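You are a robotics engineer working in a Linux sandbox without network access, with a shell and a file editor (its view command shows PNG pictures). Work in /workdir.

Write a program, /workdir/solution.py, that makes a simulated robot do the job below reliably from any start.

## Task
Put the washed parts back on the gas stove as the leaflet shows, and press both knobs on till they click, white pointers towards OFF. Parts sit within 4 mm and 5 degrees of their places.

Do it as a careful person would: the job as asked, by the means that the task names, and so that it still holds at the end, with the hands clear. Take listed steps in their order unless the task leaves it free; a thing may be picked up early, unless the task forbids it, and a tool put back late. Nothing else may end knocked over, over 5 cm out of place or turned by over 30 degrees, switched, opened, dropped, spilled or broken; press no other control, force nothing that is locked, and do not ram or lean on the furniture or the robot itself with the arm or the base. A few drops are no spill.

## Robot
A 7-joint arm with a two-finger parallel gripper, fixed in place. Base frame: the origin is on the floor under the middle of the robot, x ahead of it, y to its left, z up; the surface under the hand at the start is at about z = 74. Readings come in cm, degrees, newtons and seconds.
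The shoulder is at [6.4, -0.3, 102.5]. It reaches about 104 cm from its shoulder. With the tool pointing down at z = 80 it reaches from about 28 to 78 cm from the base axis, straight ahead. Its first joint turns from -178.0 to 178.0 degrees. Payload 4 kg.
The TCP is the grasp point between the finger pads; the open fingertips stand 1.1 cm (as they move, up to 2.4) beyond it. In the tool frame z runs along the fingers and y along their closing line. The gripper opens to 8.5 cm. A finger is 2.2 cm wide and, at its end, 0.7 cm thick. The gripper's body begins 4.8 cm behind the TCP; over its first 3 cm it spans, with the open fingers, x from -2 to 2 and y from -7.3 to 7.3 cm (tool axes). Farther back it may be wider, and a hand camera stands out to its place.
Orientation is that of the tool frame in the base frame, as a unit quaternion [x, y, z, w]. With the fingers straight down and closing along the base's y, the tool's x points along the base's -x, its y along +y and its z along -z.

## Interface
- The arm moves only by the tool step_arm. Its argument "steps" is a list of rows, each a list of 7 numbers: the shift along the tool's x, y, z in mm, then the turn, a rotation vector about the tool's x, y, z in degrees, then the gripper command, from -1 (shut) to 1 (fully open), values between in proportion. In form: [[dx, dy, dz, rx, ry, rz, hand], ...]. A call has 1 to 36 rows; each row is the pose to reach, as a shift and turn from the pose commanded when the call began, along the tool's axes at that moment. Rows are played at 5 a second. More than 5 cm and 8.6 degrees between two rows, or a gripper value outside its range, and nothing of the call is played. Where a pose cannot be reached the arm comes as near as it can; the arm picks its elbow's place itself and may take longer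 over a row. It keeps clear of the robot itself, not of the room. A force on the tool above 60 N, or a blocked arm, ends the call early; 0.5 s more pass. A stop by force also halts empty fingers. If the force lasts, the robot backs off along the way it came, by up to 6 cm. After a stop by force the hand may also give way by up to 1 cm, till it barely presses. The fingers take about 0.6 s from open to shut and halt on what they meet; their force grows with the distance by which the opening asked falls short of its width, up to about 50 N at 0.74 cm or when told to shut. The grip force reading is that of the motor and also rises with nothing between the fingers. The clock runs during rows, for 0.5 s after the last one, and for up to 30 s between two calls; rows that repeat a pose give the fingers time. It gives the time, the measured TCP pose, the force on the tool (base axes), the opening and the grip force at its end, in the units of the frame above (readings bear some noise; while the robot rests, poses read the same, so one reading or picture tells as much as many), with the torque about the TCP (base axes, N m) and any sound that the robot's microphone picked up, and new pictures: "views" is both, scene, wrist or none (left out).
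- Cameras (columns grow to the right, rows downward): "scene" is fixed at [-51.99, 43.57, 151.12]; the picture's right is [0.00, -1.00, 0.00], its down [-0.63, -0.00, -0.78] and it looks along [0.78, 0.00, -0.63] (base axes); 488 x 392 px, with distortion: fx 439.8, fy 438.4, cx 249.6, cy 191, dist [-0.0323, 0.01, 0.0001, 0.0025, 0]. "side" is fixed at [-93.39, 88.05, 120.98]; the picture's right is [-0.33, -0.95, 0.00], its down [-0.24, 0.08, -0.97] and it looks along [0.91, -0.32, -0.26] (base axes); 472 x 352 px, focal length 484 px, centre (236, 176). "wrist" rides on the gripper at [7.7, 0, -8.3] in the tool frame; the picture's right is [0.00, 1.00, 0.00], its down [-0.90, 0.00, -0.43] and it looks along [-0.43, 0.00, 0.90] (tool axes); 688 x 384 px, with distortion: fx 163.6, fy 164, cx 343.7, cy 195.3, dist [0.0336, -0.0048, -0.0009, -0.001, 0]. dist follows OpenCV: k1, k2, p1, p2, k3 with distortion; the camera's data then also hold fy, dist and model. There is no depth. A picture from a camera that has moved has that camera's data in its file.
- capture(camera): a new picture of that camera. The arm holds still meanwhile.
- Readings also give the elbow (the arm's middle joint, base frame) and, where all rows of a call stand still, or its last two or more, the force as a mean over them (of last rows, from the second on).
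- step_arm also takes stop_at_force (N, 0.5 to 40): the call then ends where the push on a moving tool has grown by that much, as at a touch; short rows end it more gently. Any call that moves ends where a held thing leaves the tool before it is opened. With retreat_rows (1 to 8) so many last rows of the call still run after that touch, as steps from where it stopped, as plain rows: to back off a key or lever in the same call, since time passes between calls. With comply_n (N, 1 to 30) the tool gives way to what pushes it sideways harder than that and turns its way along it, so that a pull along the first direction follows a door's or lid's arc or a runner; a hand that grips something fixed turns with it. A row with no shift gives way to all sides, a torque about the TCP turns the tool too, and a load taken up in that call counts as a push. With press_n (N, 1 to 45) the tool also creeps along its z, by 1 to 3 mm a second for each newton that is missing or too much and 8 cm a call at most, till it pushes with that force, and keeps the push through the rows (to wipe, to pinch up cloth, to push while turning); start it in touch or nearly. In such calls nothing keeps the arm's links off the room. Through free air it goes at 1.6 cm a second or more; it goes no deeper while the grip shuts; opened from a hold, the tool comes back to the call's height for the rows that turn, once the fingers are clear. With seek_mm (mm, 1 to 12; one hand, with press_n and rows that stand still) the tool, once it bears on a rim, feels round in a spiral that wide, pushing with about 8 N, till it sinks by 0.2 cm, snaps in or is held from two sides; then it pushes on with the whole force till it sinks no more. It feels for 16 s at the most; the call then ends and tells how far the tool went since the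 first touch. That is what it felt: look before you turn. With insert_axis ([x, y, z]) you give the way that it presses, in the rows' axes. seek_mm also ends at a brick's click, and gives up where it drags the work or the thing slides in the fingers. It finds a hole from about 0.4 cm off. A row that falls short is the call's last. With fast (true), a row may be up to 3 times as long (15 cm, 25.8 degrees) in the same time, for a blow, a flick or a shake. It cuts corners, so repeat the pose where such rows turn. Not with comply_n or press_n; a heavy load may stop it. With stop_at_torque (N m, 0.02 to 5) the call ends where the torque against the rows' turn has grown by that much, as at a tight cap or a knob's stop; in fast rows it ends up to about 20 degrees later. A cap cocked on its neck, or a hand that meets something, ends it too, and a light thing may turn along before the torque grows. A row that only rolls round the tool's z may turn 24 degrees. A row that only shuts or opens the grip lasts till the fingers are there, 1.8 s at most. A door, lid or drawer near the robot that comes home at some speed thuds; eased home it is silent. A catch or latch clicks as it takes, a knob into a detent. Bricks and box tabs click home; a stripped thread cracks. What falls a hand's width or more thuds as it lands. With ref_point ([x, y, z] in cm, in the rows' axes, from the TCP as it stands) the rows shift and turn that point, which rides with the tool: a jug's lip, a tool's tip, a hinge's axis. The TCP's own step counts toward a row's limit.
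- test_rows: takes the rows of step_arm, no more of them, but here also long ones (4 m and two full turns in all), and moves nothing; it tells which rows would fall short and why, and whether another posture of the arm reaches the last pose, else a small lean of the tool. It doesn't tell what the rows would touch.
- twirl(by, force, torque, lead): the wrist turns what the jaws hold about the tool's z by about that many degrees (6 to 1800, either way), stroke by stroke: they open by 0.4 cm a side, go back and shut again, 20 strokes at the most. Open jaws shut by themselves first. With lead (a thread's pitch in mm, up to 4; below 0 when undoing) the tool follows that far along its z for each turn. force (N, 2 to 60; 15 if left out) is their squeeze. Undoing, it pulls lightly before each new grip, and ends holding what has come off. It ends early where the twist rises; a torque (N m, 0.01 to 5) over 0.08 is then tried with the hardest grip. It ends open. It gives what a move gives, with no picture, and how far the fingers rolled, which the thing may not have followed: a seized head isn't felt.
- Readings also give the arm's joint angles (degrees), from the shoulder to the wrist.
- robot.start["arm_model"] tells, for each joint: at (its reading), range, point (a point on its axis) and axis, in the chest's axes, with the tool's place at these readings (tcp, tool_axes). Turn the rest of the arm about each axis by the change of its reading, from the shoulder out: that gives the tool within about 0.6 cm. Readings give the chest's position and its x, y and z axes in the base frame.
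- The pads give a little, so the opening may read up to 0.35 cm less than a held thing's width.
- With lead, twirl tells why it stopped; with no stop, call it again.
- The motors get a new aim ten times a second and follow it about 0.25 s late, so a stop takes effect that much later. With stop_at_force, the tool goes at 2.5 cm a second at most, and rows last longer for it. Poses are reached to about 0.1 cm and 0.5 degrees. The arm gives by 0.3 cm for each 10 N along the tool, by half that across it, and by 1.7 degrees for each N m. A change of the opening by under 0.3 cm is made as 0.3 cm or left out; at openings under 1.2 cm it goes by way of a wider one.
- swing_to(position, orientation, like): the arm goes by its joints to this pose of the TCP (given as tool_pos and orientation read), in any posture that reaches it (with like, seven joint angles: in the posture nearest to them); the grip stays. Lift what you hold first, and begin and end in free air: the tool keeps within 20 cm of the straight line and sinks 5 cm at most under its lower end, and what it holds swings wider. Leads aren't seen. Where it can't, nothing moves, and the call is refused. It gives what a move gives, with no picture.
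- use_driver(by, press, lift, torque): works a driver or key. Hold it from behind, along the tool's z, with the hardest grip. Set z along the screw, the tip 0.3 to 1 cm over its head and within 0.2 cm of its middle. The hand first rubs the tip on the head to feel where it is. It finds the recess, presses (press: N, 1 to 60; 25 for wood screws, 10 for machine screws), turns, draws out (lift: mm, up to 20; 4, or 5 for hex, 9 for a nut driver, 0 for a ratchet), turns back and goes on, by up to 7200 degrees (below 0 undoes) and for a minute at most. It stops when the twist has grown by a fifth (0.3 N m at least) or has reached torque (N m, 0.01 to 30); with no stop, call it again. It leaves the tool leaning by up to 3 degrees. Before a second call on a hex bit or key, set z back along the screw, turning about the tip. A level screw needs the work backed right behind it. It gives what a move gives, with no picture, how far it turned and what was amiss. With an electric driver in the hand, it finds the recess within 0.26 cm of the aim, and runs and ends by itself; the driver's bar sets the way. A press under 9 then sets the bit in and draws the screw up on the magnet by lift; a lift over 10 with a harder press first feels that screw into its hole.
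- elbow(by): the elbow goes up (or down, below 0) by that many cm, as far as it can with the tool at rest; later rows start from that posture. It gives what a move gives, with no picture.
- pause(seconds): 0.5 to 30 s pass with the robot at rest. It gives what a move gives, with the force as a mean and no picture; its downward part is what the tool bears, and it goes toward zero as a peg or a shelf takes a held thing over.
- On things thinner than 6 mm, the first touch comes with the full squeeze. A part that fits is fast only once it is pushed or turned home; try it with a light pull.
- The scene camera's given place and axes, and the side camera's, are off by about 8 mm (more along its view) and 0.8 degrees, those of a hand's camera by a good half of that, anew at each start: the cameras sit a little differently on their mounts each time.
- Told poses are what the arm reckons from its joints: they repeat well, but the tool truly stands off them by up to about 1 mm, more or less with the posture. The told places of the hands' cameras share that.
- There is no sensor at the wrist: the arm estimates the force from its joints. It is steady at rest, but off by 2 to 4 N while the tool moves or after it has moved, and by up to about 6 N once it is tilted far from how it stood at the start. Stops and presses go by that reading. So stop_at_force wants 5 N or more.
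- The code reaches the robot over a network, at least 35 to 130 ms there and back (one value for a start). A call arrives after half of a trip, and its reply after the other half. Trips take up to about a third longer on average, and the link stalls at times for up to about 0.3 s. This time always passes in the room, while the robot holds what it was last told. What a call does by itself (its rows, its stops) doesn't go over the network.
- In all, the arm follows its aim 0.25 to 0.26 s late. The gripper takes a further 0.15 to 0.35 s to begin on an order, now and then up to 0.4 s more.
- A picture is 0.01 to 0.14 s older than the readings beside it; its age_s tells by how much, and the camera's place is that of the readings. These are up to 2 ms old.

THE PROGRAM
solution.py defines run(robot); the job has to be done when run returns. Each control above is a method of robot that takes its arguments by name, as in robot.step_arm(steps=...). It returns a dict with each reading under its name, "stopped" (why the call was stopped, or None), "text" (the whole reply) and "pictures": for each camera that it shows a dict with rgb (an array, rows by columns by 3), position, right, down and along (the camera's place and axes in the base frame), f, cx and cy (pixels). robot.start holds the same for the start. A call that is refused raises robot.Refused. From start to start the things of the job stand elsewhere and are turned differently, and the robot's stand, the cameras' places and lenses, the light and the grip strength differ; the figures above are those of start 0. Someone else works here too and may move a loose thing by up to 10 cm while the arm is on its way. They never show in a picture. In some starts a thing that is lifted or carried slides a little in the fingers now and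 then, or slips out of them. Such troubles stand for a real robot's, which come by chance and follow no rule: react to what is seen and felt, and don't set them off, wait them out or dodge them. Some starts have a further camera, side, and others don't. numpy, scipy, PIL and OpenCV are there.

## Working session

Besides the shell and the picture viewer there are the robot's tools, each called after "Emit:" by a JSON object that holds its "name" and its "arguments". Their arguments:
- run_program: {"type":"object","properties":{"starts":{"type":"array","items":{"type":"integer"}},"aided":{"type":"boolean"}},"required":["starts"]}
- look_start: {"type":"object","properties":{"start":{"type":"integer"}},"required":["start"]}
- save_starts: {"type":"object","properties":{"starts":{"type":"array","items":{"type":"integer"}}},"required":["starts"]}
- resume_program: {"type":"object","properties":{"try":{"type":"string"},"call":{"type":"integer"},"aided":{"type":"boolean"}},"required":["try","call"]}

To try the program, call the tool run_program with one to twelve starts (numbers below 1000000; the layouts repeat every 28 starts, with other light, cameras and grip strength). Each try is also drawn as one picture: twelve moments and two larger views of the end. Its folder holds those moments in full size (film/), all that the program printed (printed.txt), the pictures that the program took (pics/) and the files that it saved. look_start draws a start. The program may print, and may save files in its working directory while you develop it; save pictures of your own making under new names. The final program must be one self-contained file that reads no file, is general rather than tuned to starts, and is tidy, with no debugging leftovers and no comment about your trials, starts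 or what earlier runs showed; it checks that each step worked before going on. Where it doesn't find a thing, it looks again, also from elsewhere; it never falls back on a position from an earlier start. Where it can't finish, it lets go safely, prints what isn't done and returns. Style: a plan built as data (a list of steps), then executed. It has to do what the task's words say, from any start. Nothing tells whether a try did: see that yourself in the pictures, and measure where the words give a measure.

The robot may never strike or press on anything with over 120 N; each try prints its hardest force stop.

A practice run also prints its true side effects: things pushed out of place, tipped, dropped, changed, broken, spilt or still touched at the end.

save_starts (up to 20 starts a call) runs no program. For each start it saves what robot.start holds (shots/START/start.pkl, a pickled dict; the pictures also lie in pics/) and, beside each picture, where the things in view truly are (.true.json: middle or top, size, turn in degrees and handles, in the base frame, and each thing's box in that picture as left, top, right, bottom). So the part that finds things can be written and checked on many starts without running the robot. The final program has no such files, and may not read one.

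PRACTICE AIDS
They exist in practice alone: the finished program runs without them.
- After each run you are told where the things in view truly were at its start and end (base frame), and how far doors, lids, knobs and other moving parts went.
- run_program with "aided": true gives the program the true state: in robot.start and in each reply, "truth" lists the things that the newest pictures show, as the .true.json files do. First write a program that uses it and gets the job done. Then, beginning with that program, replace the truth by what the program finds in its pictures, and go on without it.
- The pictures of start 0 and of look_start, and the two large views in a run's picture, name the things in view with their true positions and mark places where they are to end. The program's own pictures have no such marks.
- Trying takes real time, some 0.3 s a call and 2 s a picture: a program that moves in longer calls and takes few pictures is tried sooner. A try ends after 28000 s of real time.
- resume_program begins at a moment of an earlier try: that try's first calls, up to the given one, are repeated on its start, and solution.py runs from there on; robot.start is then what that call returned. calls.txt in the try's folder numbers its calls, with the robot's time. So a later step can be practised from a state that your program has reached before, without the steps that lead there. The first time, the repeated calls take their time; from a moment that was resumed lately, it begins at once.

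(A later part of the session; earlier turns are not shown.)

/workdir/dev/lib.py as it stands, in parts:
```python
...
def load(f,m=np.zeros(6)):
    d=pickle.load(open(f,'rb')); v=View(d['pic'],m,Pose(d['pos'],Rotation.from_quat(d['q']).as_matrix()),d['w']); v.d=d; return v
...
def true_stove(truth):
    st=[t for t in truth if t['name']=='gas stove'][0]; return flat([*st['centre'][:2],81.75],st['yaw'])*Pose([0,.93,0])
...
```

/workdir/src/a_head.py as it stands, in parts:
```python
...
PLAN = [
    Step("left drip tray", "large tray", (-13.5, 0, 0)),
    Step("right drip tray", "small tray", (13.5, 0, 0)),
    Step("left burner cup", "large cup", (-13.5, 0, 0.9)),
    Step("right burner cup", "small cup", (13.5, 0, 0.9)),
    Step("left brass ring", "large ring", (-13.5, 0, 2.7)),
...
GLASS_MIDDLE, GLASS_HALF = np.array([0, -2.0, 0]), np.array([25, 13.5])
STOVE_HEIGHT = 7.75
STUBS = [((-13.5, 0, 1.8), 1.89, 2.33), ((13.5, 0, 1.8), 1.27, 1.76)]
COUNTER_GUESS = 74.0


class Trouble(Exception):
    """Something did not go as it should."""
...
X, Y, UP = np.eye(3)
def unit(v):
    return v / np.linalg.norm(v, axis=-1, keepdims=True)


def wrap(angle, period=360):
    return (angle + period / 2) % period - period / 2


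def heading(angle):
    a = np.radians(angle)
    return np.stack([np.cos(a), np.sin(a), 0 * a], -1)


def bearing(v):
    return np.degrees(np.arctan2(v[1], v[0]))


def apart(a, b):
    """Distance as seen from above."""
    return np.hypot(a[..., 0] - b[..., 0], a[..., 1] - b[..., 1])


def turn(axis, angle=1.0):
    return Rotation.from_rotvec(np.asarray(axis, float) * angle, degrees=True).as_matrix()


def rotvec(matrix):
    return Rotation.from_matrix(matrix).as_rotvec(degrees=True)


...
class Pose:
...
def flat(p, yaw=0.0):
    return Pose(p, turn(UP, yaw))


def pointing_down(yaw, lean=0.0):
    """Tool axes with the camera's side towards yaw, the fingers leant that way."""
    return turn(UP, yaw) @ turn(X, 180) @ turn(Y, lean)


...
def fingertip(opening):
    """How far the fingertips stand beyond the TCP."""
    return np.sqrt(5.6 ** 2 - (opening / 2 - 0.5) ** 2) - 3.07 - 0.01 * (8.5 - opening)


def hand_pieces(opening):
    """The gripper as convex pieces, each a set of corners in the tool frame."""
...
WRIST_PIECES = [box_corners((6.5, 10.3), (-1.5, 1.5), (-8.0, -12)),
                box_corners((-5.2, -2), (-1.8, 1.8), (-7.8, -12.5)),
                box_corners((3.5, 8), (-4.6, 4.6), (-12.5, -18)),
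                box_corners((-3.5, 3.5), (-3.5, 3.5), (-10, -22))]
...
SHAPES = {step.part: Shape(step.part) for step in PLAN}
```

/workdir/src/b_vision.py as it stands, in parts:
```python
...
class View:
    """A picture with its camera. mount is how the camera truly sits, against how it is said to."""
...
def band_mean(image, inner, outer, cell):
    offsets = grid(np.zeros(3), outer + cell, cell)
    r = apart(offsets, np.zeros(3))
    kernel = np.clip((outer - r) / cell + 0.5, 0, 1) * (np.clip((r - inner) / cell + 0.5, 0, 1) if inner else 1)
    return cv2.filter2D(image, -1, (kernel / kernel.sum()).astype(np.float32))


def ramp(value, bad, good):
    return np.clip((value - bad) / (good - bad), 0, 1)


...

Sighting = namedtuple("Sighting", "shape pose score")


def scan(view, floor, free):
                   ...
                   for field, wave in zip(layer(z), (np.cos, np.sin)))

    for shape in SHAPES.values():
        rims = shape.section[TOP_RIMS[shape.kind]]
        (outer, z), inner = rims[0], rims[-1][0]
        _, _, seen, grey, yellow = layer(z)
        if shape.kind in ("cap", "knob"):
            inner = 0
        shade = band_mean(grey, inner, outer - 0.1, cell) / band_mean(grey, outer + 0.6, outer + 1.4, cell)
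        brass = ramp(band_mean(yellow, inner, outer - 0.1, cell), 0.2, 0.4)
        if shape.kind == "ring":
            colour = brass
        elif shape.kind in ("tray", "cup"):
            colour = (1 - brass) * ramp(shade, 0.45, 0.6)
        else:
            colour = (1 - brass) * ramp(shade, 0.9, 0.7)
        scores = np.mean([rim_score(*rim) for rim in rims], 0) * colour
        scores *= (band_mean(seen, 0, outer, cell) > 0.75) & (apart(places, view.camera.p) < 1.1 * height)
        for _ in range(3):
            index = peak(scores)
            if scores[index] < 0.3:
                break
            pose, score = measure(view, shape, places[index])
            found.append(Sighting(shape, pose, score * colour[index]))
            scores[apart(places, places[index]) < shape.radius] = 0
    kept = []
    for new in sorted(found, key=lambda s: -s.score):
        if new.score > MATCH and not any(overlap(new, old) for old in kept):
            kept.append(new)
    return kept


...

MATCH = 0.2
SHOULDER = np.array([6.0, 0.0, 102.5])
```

View /workdir/pics/a.png

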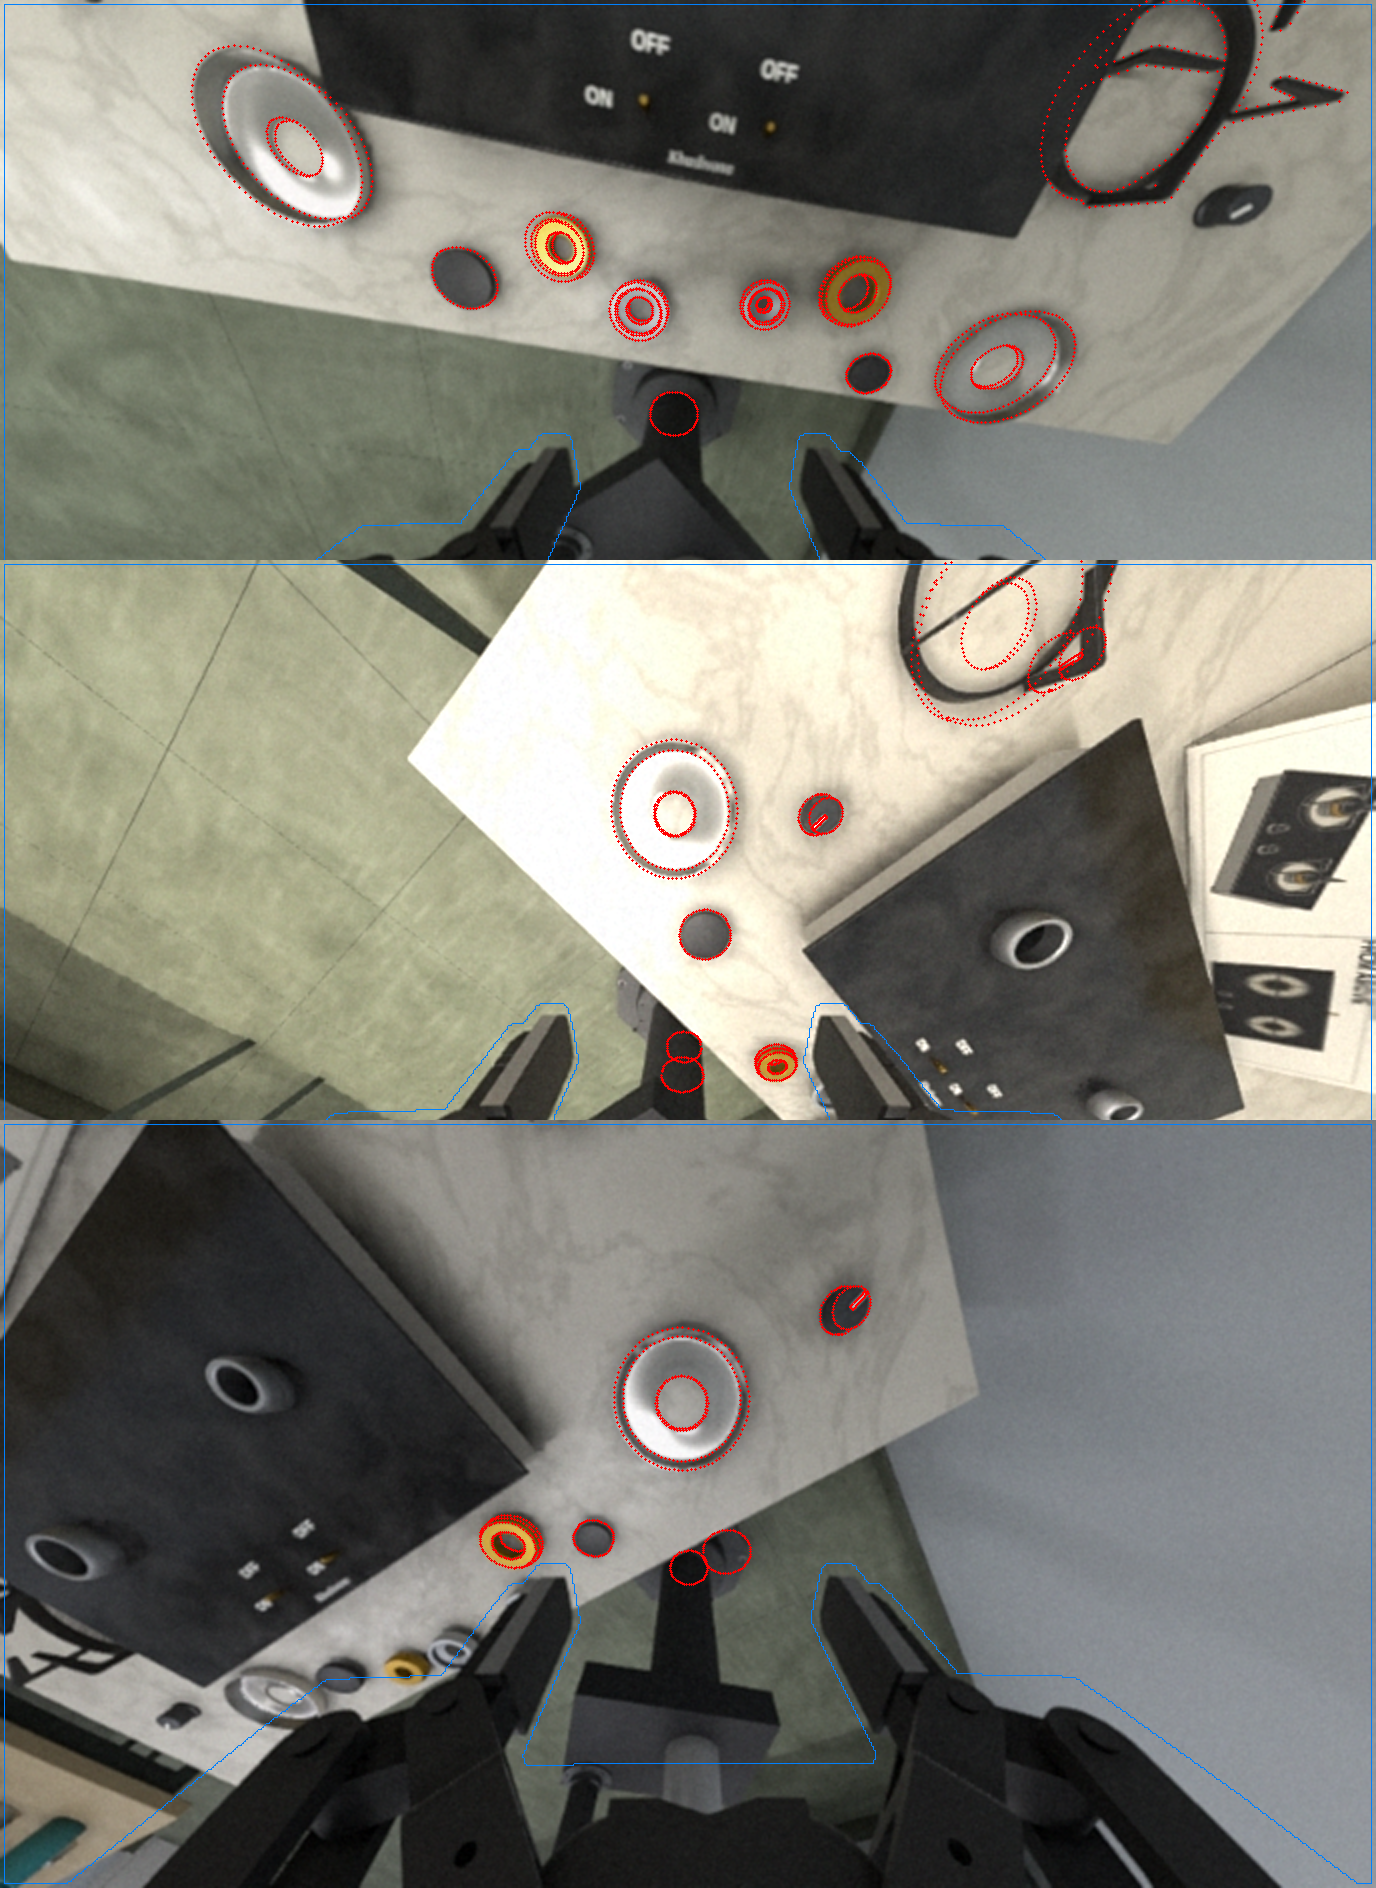

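```bash
cd /workdir; python3 - <<'E'
s=open('src/b_vision.py').read()
s=s.replace('''        shade = band_mean(grey, inner, outer - 0.1, cell) / band_mean(grey, outer + 0.6, outer + 1.4, cell)
        brass = ramp(band_mean(yellow, inner, outer - 0.1, cell), 0.2, 0.4)
''','''        shade = band_mean(grey, inner, outer - 0.1, cell) / band_mean(grey, outer + 0.6, outer + 1.4, cell)
        brass = ramp(band_mean(yellow, inner, outer - 0.1, cell), 0.17, 0.27)
''')
s=s.replace("score * colour[index]))","score * colour[index] / GOOD_SCORE[shape.kind]))")
s=s.replace('''MATCH = 0.2
SHOULDER = np.array([6.0, 0.0, 102.5])


''','')
s=s.replace('''Sighting = namedtuple("Sighting", "shape pose score")
''','''# A sighting's score is about 1 for a clear match, and counts from MATCH up.
Sighting = namedtuple("Sighting", "shape pose score")
GOOD_SCORE = {"tray": 0.5, "cup": 0.48, "ring": 0.58, "cap": 0.8, "support": 0.62, "knob": 0.58}
MATCH = 0.65
''')
open('src/b_vision.py','w').write(s)
s=open('src/a_head.py').read()
s=s.replace('''COUNTER_GUESS = 74.0
''','''SPINDLE_TOP = 1.3
COUNTER_GUESS = 74.0

# The arm: its shoulder, and the lengths from there to elbow, wrist and TCP.
SHOULDER = np.array([6.0, 0.0, 102.5])
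UPPER_ARM, FOREARM, HAND = 42.1, 31.4, 30.95
CAMERA_ON_TOOL = np.array([7.75, 0, -8.35])
OPEN = 8.5
''')
open('src/a_head.py','w').write(s)
E
cat > src/c_arm.py <<'E'
# -------------------------------------------------------------------- motion

NEAREST, FARTHEST = 26.5, 72.6


def wrist_of(tool):
    return tool.p - HAND * tool.R[:, 2] - SHOULDER


def posture(tool):
    """The joint angles for a tool pose with the elbow up."""
    wrist = wrist_of(tool)
    d = np.clip(np.linalg.norm(wrist), 15, UPPER_ARM + FOREARM - 0.01)
    j1 = bearing(wrist)
    j2 = 90 - np.degrees(np.arcsin(unit(wrist)[2]) + np.arccos((UPPER_ARM ** 2 + d * d - FOREARM ** 2) / (2 * UPPER_ARM * d)))
    j4 = 180 - np.degrees(np.arccos((UPPER_ARM ** 2 + FOREARM ** 2 - d * d) / (2 * UPPER_ARM * FOREARM)))
    forearm = turn(UP, j1) @ turn(Y, j2 + j4) @ UP
    side, x, z = heading(j1 + 90), tool.R[:, 0], tool.R[:, 2]
    bend = unit(np.cross(forearm, z) + 1e-9 * side)
    j5 = np.degrees(np.arctan2(np.cross(bend, side) @ forearm, bend @ side))
    j6 = np.degrees(np.arccos(np.clip(forearm @ z, -1, 1)))
    if abs(j5) > 110:
        j5, j6, bend = wrap(j5 + 180), -j6, -bend
    level = np.cross(z, bend)
    return np.array([j1, j2, 0, j4, j5, j6, np.degrees(np.arctan2(np.cross(x, level) @ z, level @ x))])


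def reachable(tool, spare=0.0):
    if not NEAREST + spare - 0.01 <= np.linalg.norm(wrist_of(tool)) <= FARTHEST - spare + 0.01:
        return False
    joints = np.abs(posture(tool))
    return joints[4] < 75 and joints[5] < 110 and joints[6] < 160 - 10 * spare


def within_reach(tool):
    """The pose, moved level towards or away from the shoulder as far as the arm's reach asks."""
    wrist = wrist_of(tool)
    length = np.clip(np.linalg.norm(wrist), NEAREST, FARTHEST)
    return tool + heading(bearing(wrist)) * (np.sqrt(max(length ** 2 - wrist[2] ** 2, 0)) - np.hypot(*wrist[:2]))


def to_polar(tool):
    """A pose as bearing, radius, height, tilt (two numbers) and roll, seen from the shoulder."""
    angle = bearing(tool.p - SHOULDER)
    axes = turn(UP, -angle) @ tool.R
    across = np.cross(-UP, axes[:, 2])
    size = np.linalg.norm(across) + 1e-12
    tilt = across / size * np.degrees(np.arctan2(size, -axes[2, 2]))
    last_joint = posture(tool)[6]
    roll = last_joint + wrap(bearing(turn(-tilt) @ axes[:, 0]) - last_joint)
    return np.array([angle, apart(tool.p, SHOULDER), tool.p[2], tilt[0], tilt[1], roll])


def from_polar(v):
    return Pose([*(SHOULDER + v[1] * heading(v[0]))[:2], v[2]],
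                turn(UP, v[0]) @ turn([v[3], v[4], 0]) @ pointing_down(v[5]))


def straight(a, b, stride=2.0):
    """The poses after a on the straight way to b."""
    spin = rotvec(b.R @ a.R.T)
    n = int(max(np.linalg.norm(b.p - a.p) / stride, np.linalg.norm(spin) / 6)) + 1
    return [Pose(a.p + (b.p - a.p) * t, turn(spin, t) @ a.R) for t in np.arange(1, n + 1) / n]


def arc(a, b):
    """The poses after a on the way round the shoulder to b, which never winds the wrist past its stop."""
    u, v = to_polar(a), to_polar(b)
    change = np.abs(v - u)
    length = np.linalg.norm([np.radians(change[0]) * max(u[1], v[1]), change[1], change[2]])
    n = int(max(length / 3.2, (abs(v[0] + v[5] - u[0] - u[5]) + np.hypot(*change[3:5])) / 7, change[0] / 6)) + 1
    return [within_reach(from_polar(u + (v - u) * t)) for t in np.arange(1, n + 1) / n]


class Arm:
    """The robot's controls, in absolute poses."""

    def __init__(self, robot):
        self.robot, self.mount, self.hand, self.heard = robot, np.zeros(6), 1.0, ""
        self._note(robot.start)

    def _note(self, reply):
        self.reply = reply
        self.tool = Pose(reply["tool_pos"], Rotation.from_quat(reply["orientation"]).as_matrix())
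        self.opening = reply["gripper_width"]
        self.heard += " ".join(line for line in reply["text"].splitlines() if line.startswith("sound"))

    def follow(self, poses, **options):
        """Moves through the poses; tells whether the arm got to the last one unhindered."""
        while poses:
            batch, poses = poses[:36], poses[36:]
            steps = [[*(10 * self.tool.local(pose.p)), *rotvec(self.tool.R.T @ pose.R), self.hand] for pose in batch]
            self._note(self.robot.step_arm(steps=np.array(steps).tolist(), views="none", **options))
            if self.reply["stopped"] or np.linalg.norm(self.tool.p - batch[-1].p) > 1.5:
                return False
        return True

    def move(self, poses, **options):
        if not self.follow(poses + poses[-1:], **options):
            raise Trouble("the arm was held up on its way")

    def line(self, goal, stride=2.0, **options):
        self.move(straight(self.tool, goal, stride), **options)

    def settle(self, goal):
        """Takes out what a move has left of its error."""
        for _ in range(3):
            if np.linalg.norm(self.tool.p - goal.p) < 0.04 and np.linalg.norm(rotvec(goal.R @ self.tool.R.T)) < 0.3:
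                break
            self.line(goal)

    def swing(self, goal):
        """Goes to a pose in free air, in the elbow-up posture."""
        self._note(self.robot.swing_to(position=goal.p.tolist(), like=posture(goal).tolist(),
                                       orientation=Rotation.from_matrix(goal.R).as_quat().tolist()))

    def raise_elbow(self):
        if abs(self.reply["joint angles"][2]) > 12:
            self._note(self.robot.elbow(by=8))

    def set_opening(self, opening):
        """Sets the opening that the fingers take with the next move."""
        self.hand = float(np.clip(2 * opening / OPEN - 1, -1, 1))

    def grip(self, opening):
        self.set_opening(opening)
        self.follow([self.tool])

    def look(self):
        reply = self.robot.capture(camera="wrist")
        return View(reply["pictures"]["wrist"], self.mount, self.tool, self.opening)


E
cat > src/d_plan.py <<'E'
# ------------------------------------------------------ clearance and grasps

def hand_points(opening):
    pieces = hand_pieces(opening) + WRIST_PIECES
    return np.vstack([((p[:, None] + p[None]) / 2)[np.triu_indices(len(p))] for p in pieces])


def outline_points(shape):
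    circle = shape.radius * heading(np.arange(0, 360, 20))
    return np.vstack([circle, circle / 2, circle + UP * shape.height])


class Room:
    """What the hand has to keep clear of."""

    def __init__(self, stove):
        self.stove, self.counter = stove, stove.p[2] - STOVE_HEIGHT
        self.loose, self.fitted = [], []

    def posts(self):
        """Parts, stubs and spindles as upright cylinders: middle, radius, top."""
        posts = [(s.pose.p, s.shape.radius, s.pose.p[2] + s.shape.height) for s in self.loose + self.fitted]
        posts += [(self.stove(stub), outer + 0.2, self.stove(stub)[2]) for stub, _, outer in STUBS]
        return posts + [(self.stove(step.seat), 0.5, self.stove.p[2] + SPINDLE_TOP)
                        for step in PLAN if step.part == "knob"]

    def clearance(self, points, except_at=None, floor=True):
        """The least distance of the points from anything but what stands at except_at."""
        points = np.reshape(points, (-1, 3))

        def outside(level, above):
            return np.where((level > 0) & (above > 0), np.hypot(level, above), np.maximum(level, above)).min()

        local = self.stove.local(points)
        beyond = np.abs(local[:, :2] - GLASS_MIDDLE[:2]) - GLASS_HALF
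        on_stove = except_at is not None and self.on_glass(except_at)
        leaflet = (15 + 0.5 * (points[:, 2] - self.counter).clip(0, 27) - local[:, 1])
        gaps = [outside(np.maximum(np.abs(local[:, 0]) - 30, leaflet), points[:, 2] - self.counter - 28)]
        lift = 0 if floor else 0.6
        gaps.append(points[:, 2].min() - self.counter + lift)
        gaps.append(outside(np.linalg.norm(beyond.clip(0), axis=1), local[:, 2] + (lift if on_stove else 0)))
        for middle, radius, top in self.posts():
            if except_at is None or apart(middle, except_at) > 1.0:
                gaps.append(outside(apart(points, middle) - radius, points[:, 2] - top))
        return min(gaps)

    def on_glass(self, point, margin=0.0):
        return bool((np.abs(self.stove.local(point) - GLASS_MIDDLE)[:2] < GLASS_HALF + margin).all())

    def route(self, start, goal, body):
        """A way up, across and down again, as low as leaves the body (tool frame points) clear of things."""
        def raised(pose, z):
            return within_reach(pose + UP * max(z - pose.p[2], 0))

        for z in min(start.p[2], goal.p[2]) + np.arange(0, 36, 1.5):
            a, b = raised(start, z), raised(goal, z)
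            across = arc(a, b)
            if self.clearance([pose(body) for pose in across]) > 1.5:
                up = [raised(pose, 0) for pose in straight(start, start + UP * (a.p - start.p)[2], 2.5)]
                down = [raised(pose, 0) for pose in straight(goal + UP * (b.p - goal.p)[2], goal, 2.5)]
                return up + across + down
        raise Trouble("there is no clear way for the hand")


# For each kind of part: the width that is pinched, the opening to come in with, the height of the
# fingertips over the part's underside, and how far over its seat it may first meet something.
Handling = namedtuple("Handling", "width opening tip entry")
TRAY_WALL_SLOPE = 19.0
BACK_OFF = 4.0


def handling(shape):
    across = 2 * shape.radius
    return {"tray": Handling(0.25, 1.7, 0.7, 1.8),
            "cup": Handling(across, across + 1.1, 0.9, 0.9),
            "ring": Handling(across, across + 1.1, 0.5, 0.6),
            "cap": Handling(across, across + 1.1, 0.62, 0.6),
            "support": Handling(0.4, 2.4, 5.2, 1.6),
            "knob": Handling(3.25, 4.7, 0.55, 1.2)}[shape.kind]


def grasps(shape):
    """The ways to hold a part, as (cost, tool pose in the part's frame)."""
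    h = handling(shape)
    options = []

    def add(cost, tip, axes):
        options.append((cost, Pose(tip - fingertip(h.width) * axes[:, 2], axes)))

    if shape.kind == "tray":
        for angle in range(0, 360, 15):
            for side in (-1, 1):
                axes = turn(heading(angle + 90), TRAY_WALL_SLOPE) @ pointing_down(angle + 90 * side)
                add(0, (shape.radius - 0.35) * heading(angle) + h.tip * UP, axes)
    elif shape.kind == "support":
        for angle in range(0, 360, 90):
            for lean in range(0, 61, 10):
                for side in (0, 180):
                    for r, cost in ((2.7, 0), (1.2, 1.0)):
                        tip = (shape.radius - r) * heading(angle) + 0.4 * np.sin(np.radians(lean)) * heading(angle + side)
                        add(cost + lean / 10, tip + h.tip * UP, pointing_down(angle + side, lean))
    else:
        for angle in range(0, 360, 10):
            for lean in (0, 8, 16, 24, 32, 40, -8, -16):
                slant = np.sin(np.radians(lean))
                tip = np.clip(1.5 * slant, -0.5, 0.5) * heading(angle) + (h.tip + 0.9 * abs(slant)) * UP
                add(abs(lean) / 4, tip, pointing_down(angle, lean))
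    return options


def backed_off(tool, by=BACK_OFF):
    return tool + tool.R[:, 2] * -by


def grasp_cost(room, shape, part, grasp, rise):
    """How awkward it is for the hand to be at a part in that grasp and to lift it; infinite if it can't."""
    tool = part * grasp
    if not all(reachable(pose, 0.4) for pose in (tool, backed_off(tool), tool + UP * rise)):
        return np.inf
    body = hand_points(handling(shape).opening)
    gap = room.clearance([backed_off(tool, by)(body) for by in (0, 1.5, 3)], part.p, floor=False)
    joints = np.abs(posture(tool))
    return np.inf if gap < 0.1 else 12 * max(0.8 - gap, 0) + (joints[6] / 110) ** 2 + (joints[4] / 50) ** 2


def seat_turns(shape, seat):
    """The poses in which a part counts as lying on a seat."""
    return [seat * flat((0, 0, 0), yaw) for yaw in range(0, 360, shape.period or 15)]


def choose_grasp(room, shape, part, goals, rise):
    """The best (grasp, goal) for taking a part to one of the goal poses, or None."""
    best = (np.inf, None)
    for cost, grasp in sorted(grasps(shape), key=lambda option: option[0]):
        if cost >= best[0]:
            break
        cost += grasp_cost(room, shape, part, grasp, 2.5)
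        if cost < best[0]:
            usable = [goal for goal in goals if reachable(goal * grasp + UP * rise, 0.4)]
            for goal in sorted(usable, key=lambda g: np.abs(posture(g * grasp))[[4, 6]] @ (2, 1))[:3]:
                total = cost + grasp_cost(room, shape, goal, grasp, rise)
                if total < best[0]:
                    best = (total, (grasp, goal))
    return best[1]


def viewpoint(target, height, lean=0):
    """A tool pose that puts the camera over a point, or as near to that as the arm reaches."""
    angle = bearing(target - SHOULDER)
    for short in (0, 3, 6, 9, 13, 18, 24):
        for more in (0, 10, 20, 30):
            for roll in (0, 50, -50, 90, -90):
                axes = turn(heading(angle + 90), -lean - more) @ pointing_down(angle + roll)
                tool = Pose(target + UP * height - short * heading(angle) - axes @ CAMERA_ON_TOOL, axes)
                if reachable(tool, 0.5):
                    return tool
    raise Trouble("a place that has to be looked at is out of reach")


E
cat > /tmp/t.py <<'E'
exec(open('/workdir/dev/lib.py').read())
import json
for s in range(28):
    T={}
    for c in ['scene','side','wrist']:
        for x in json.load(open(f'shots/{s}/pics/000_{c}.true.json'))['things']: T[(x['name'],tuple(x['centre']))]=x
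    T=list(T.values()); room=Room(true_stove(T))
    room.loose=[Sighting(SHAPES[short(t['name'])],flat([*t['centre'][:2],74],t['yaw']),1) for t in T if short(t['name']) in SHAPES]
    out=[]; t0=time.time()
    for st in PLAN:
        sh=SHAPES[st.part]; seat=room.stove*flat(st.seat,90)
        it=min([x for x in room.loose if x.shape is sh],key=lambda x:room.stove.local(x.pose.p)[0])
        rise=(7 if sh.kind=='support' else 3.5)
        r=choose_grasp(room,sh,it.pose,seat_turns(sh,seat),rise)
        room.loose.remove(it); 
        if r is None: out.append(st.part+':NONE')
        else:
            g,goal=r; gap=room.clearance((it.pose*g)(hand_points(handling(sh).opening)),it.pose.p,False)
            if g.tilt>1 and sh.kind!='tray' or gap<.6: out.append(f'{st.part}:{g.tilt:.0f}'+(f'(gap {gap:.1f})' if gap<.6 else ''))
        room.fitted.append(Sighting(sh,seat,1))
    print(s,round(time.time()-t0),' '.join(out))
E
python3 /tmp/t.py
```

```text
0 3 large cup:8 large ring:8 large cap:8 small cap:8 large support:10 small support:20 knob:16
1 2 small support:10 knob:16
2 2 large support:20 knob:8 knob:8
3 2 large support:10 small support:20 knob:8
4 2 
5 2 knob:8
6 2 large cup:8 large ring:8 large cap:8 large support:20 knob:8
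7 2 large support:10 small support:10 knob:16
8 2 small support:10
9 2 small cap:8 large support:20 small support:20
10 2 small support:10 knob:16
11 2 large cup:8 large ring:8 large cap:8 large support:30 small support:10 knob:24
12 2 large support:20 small support:20 knob:8
13 2 knob:16
14 2 large support:10
15 2 large cup:8 large ring:8 large cap:8 small cap:8 large support:20 knob:24 knob:8
16 3 large cup:8 small cup:8 large ring:8 small ring:8 large cap:8 small cap:8 small support:10
17 2 small cup:8 small ring:8 small cap:8 large support:40 small support:20
18 2 large support:10
19 2 
20 2 large support:40 small support:20 knob:24
21 2 large support:20 small support:10
22 2 large support:20
23 1 knob:24
24 1 large cap:8
25 2 large support:20
26 2 small cup:8 small ring:8 large cap:8 small cap:8 large support:30 small support:10 knob:8
27 2 large support:10 small support:10 knob:8
```

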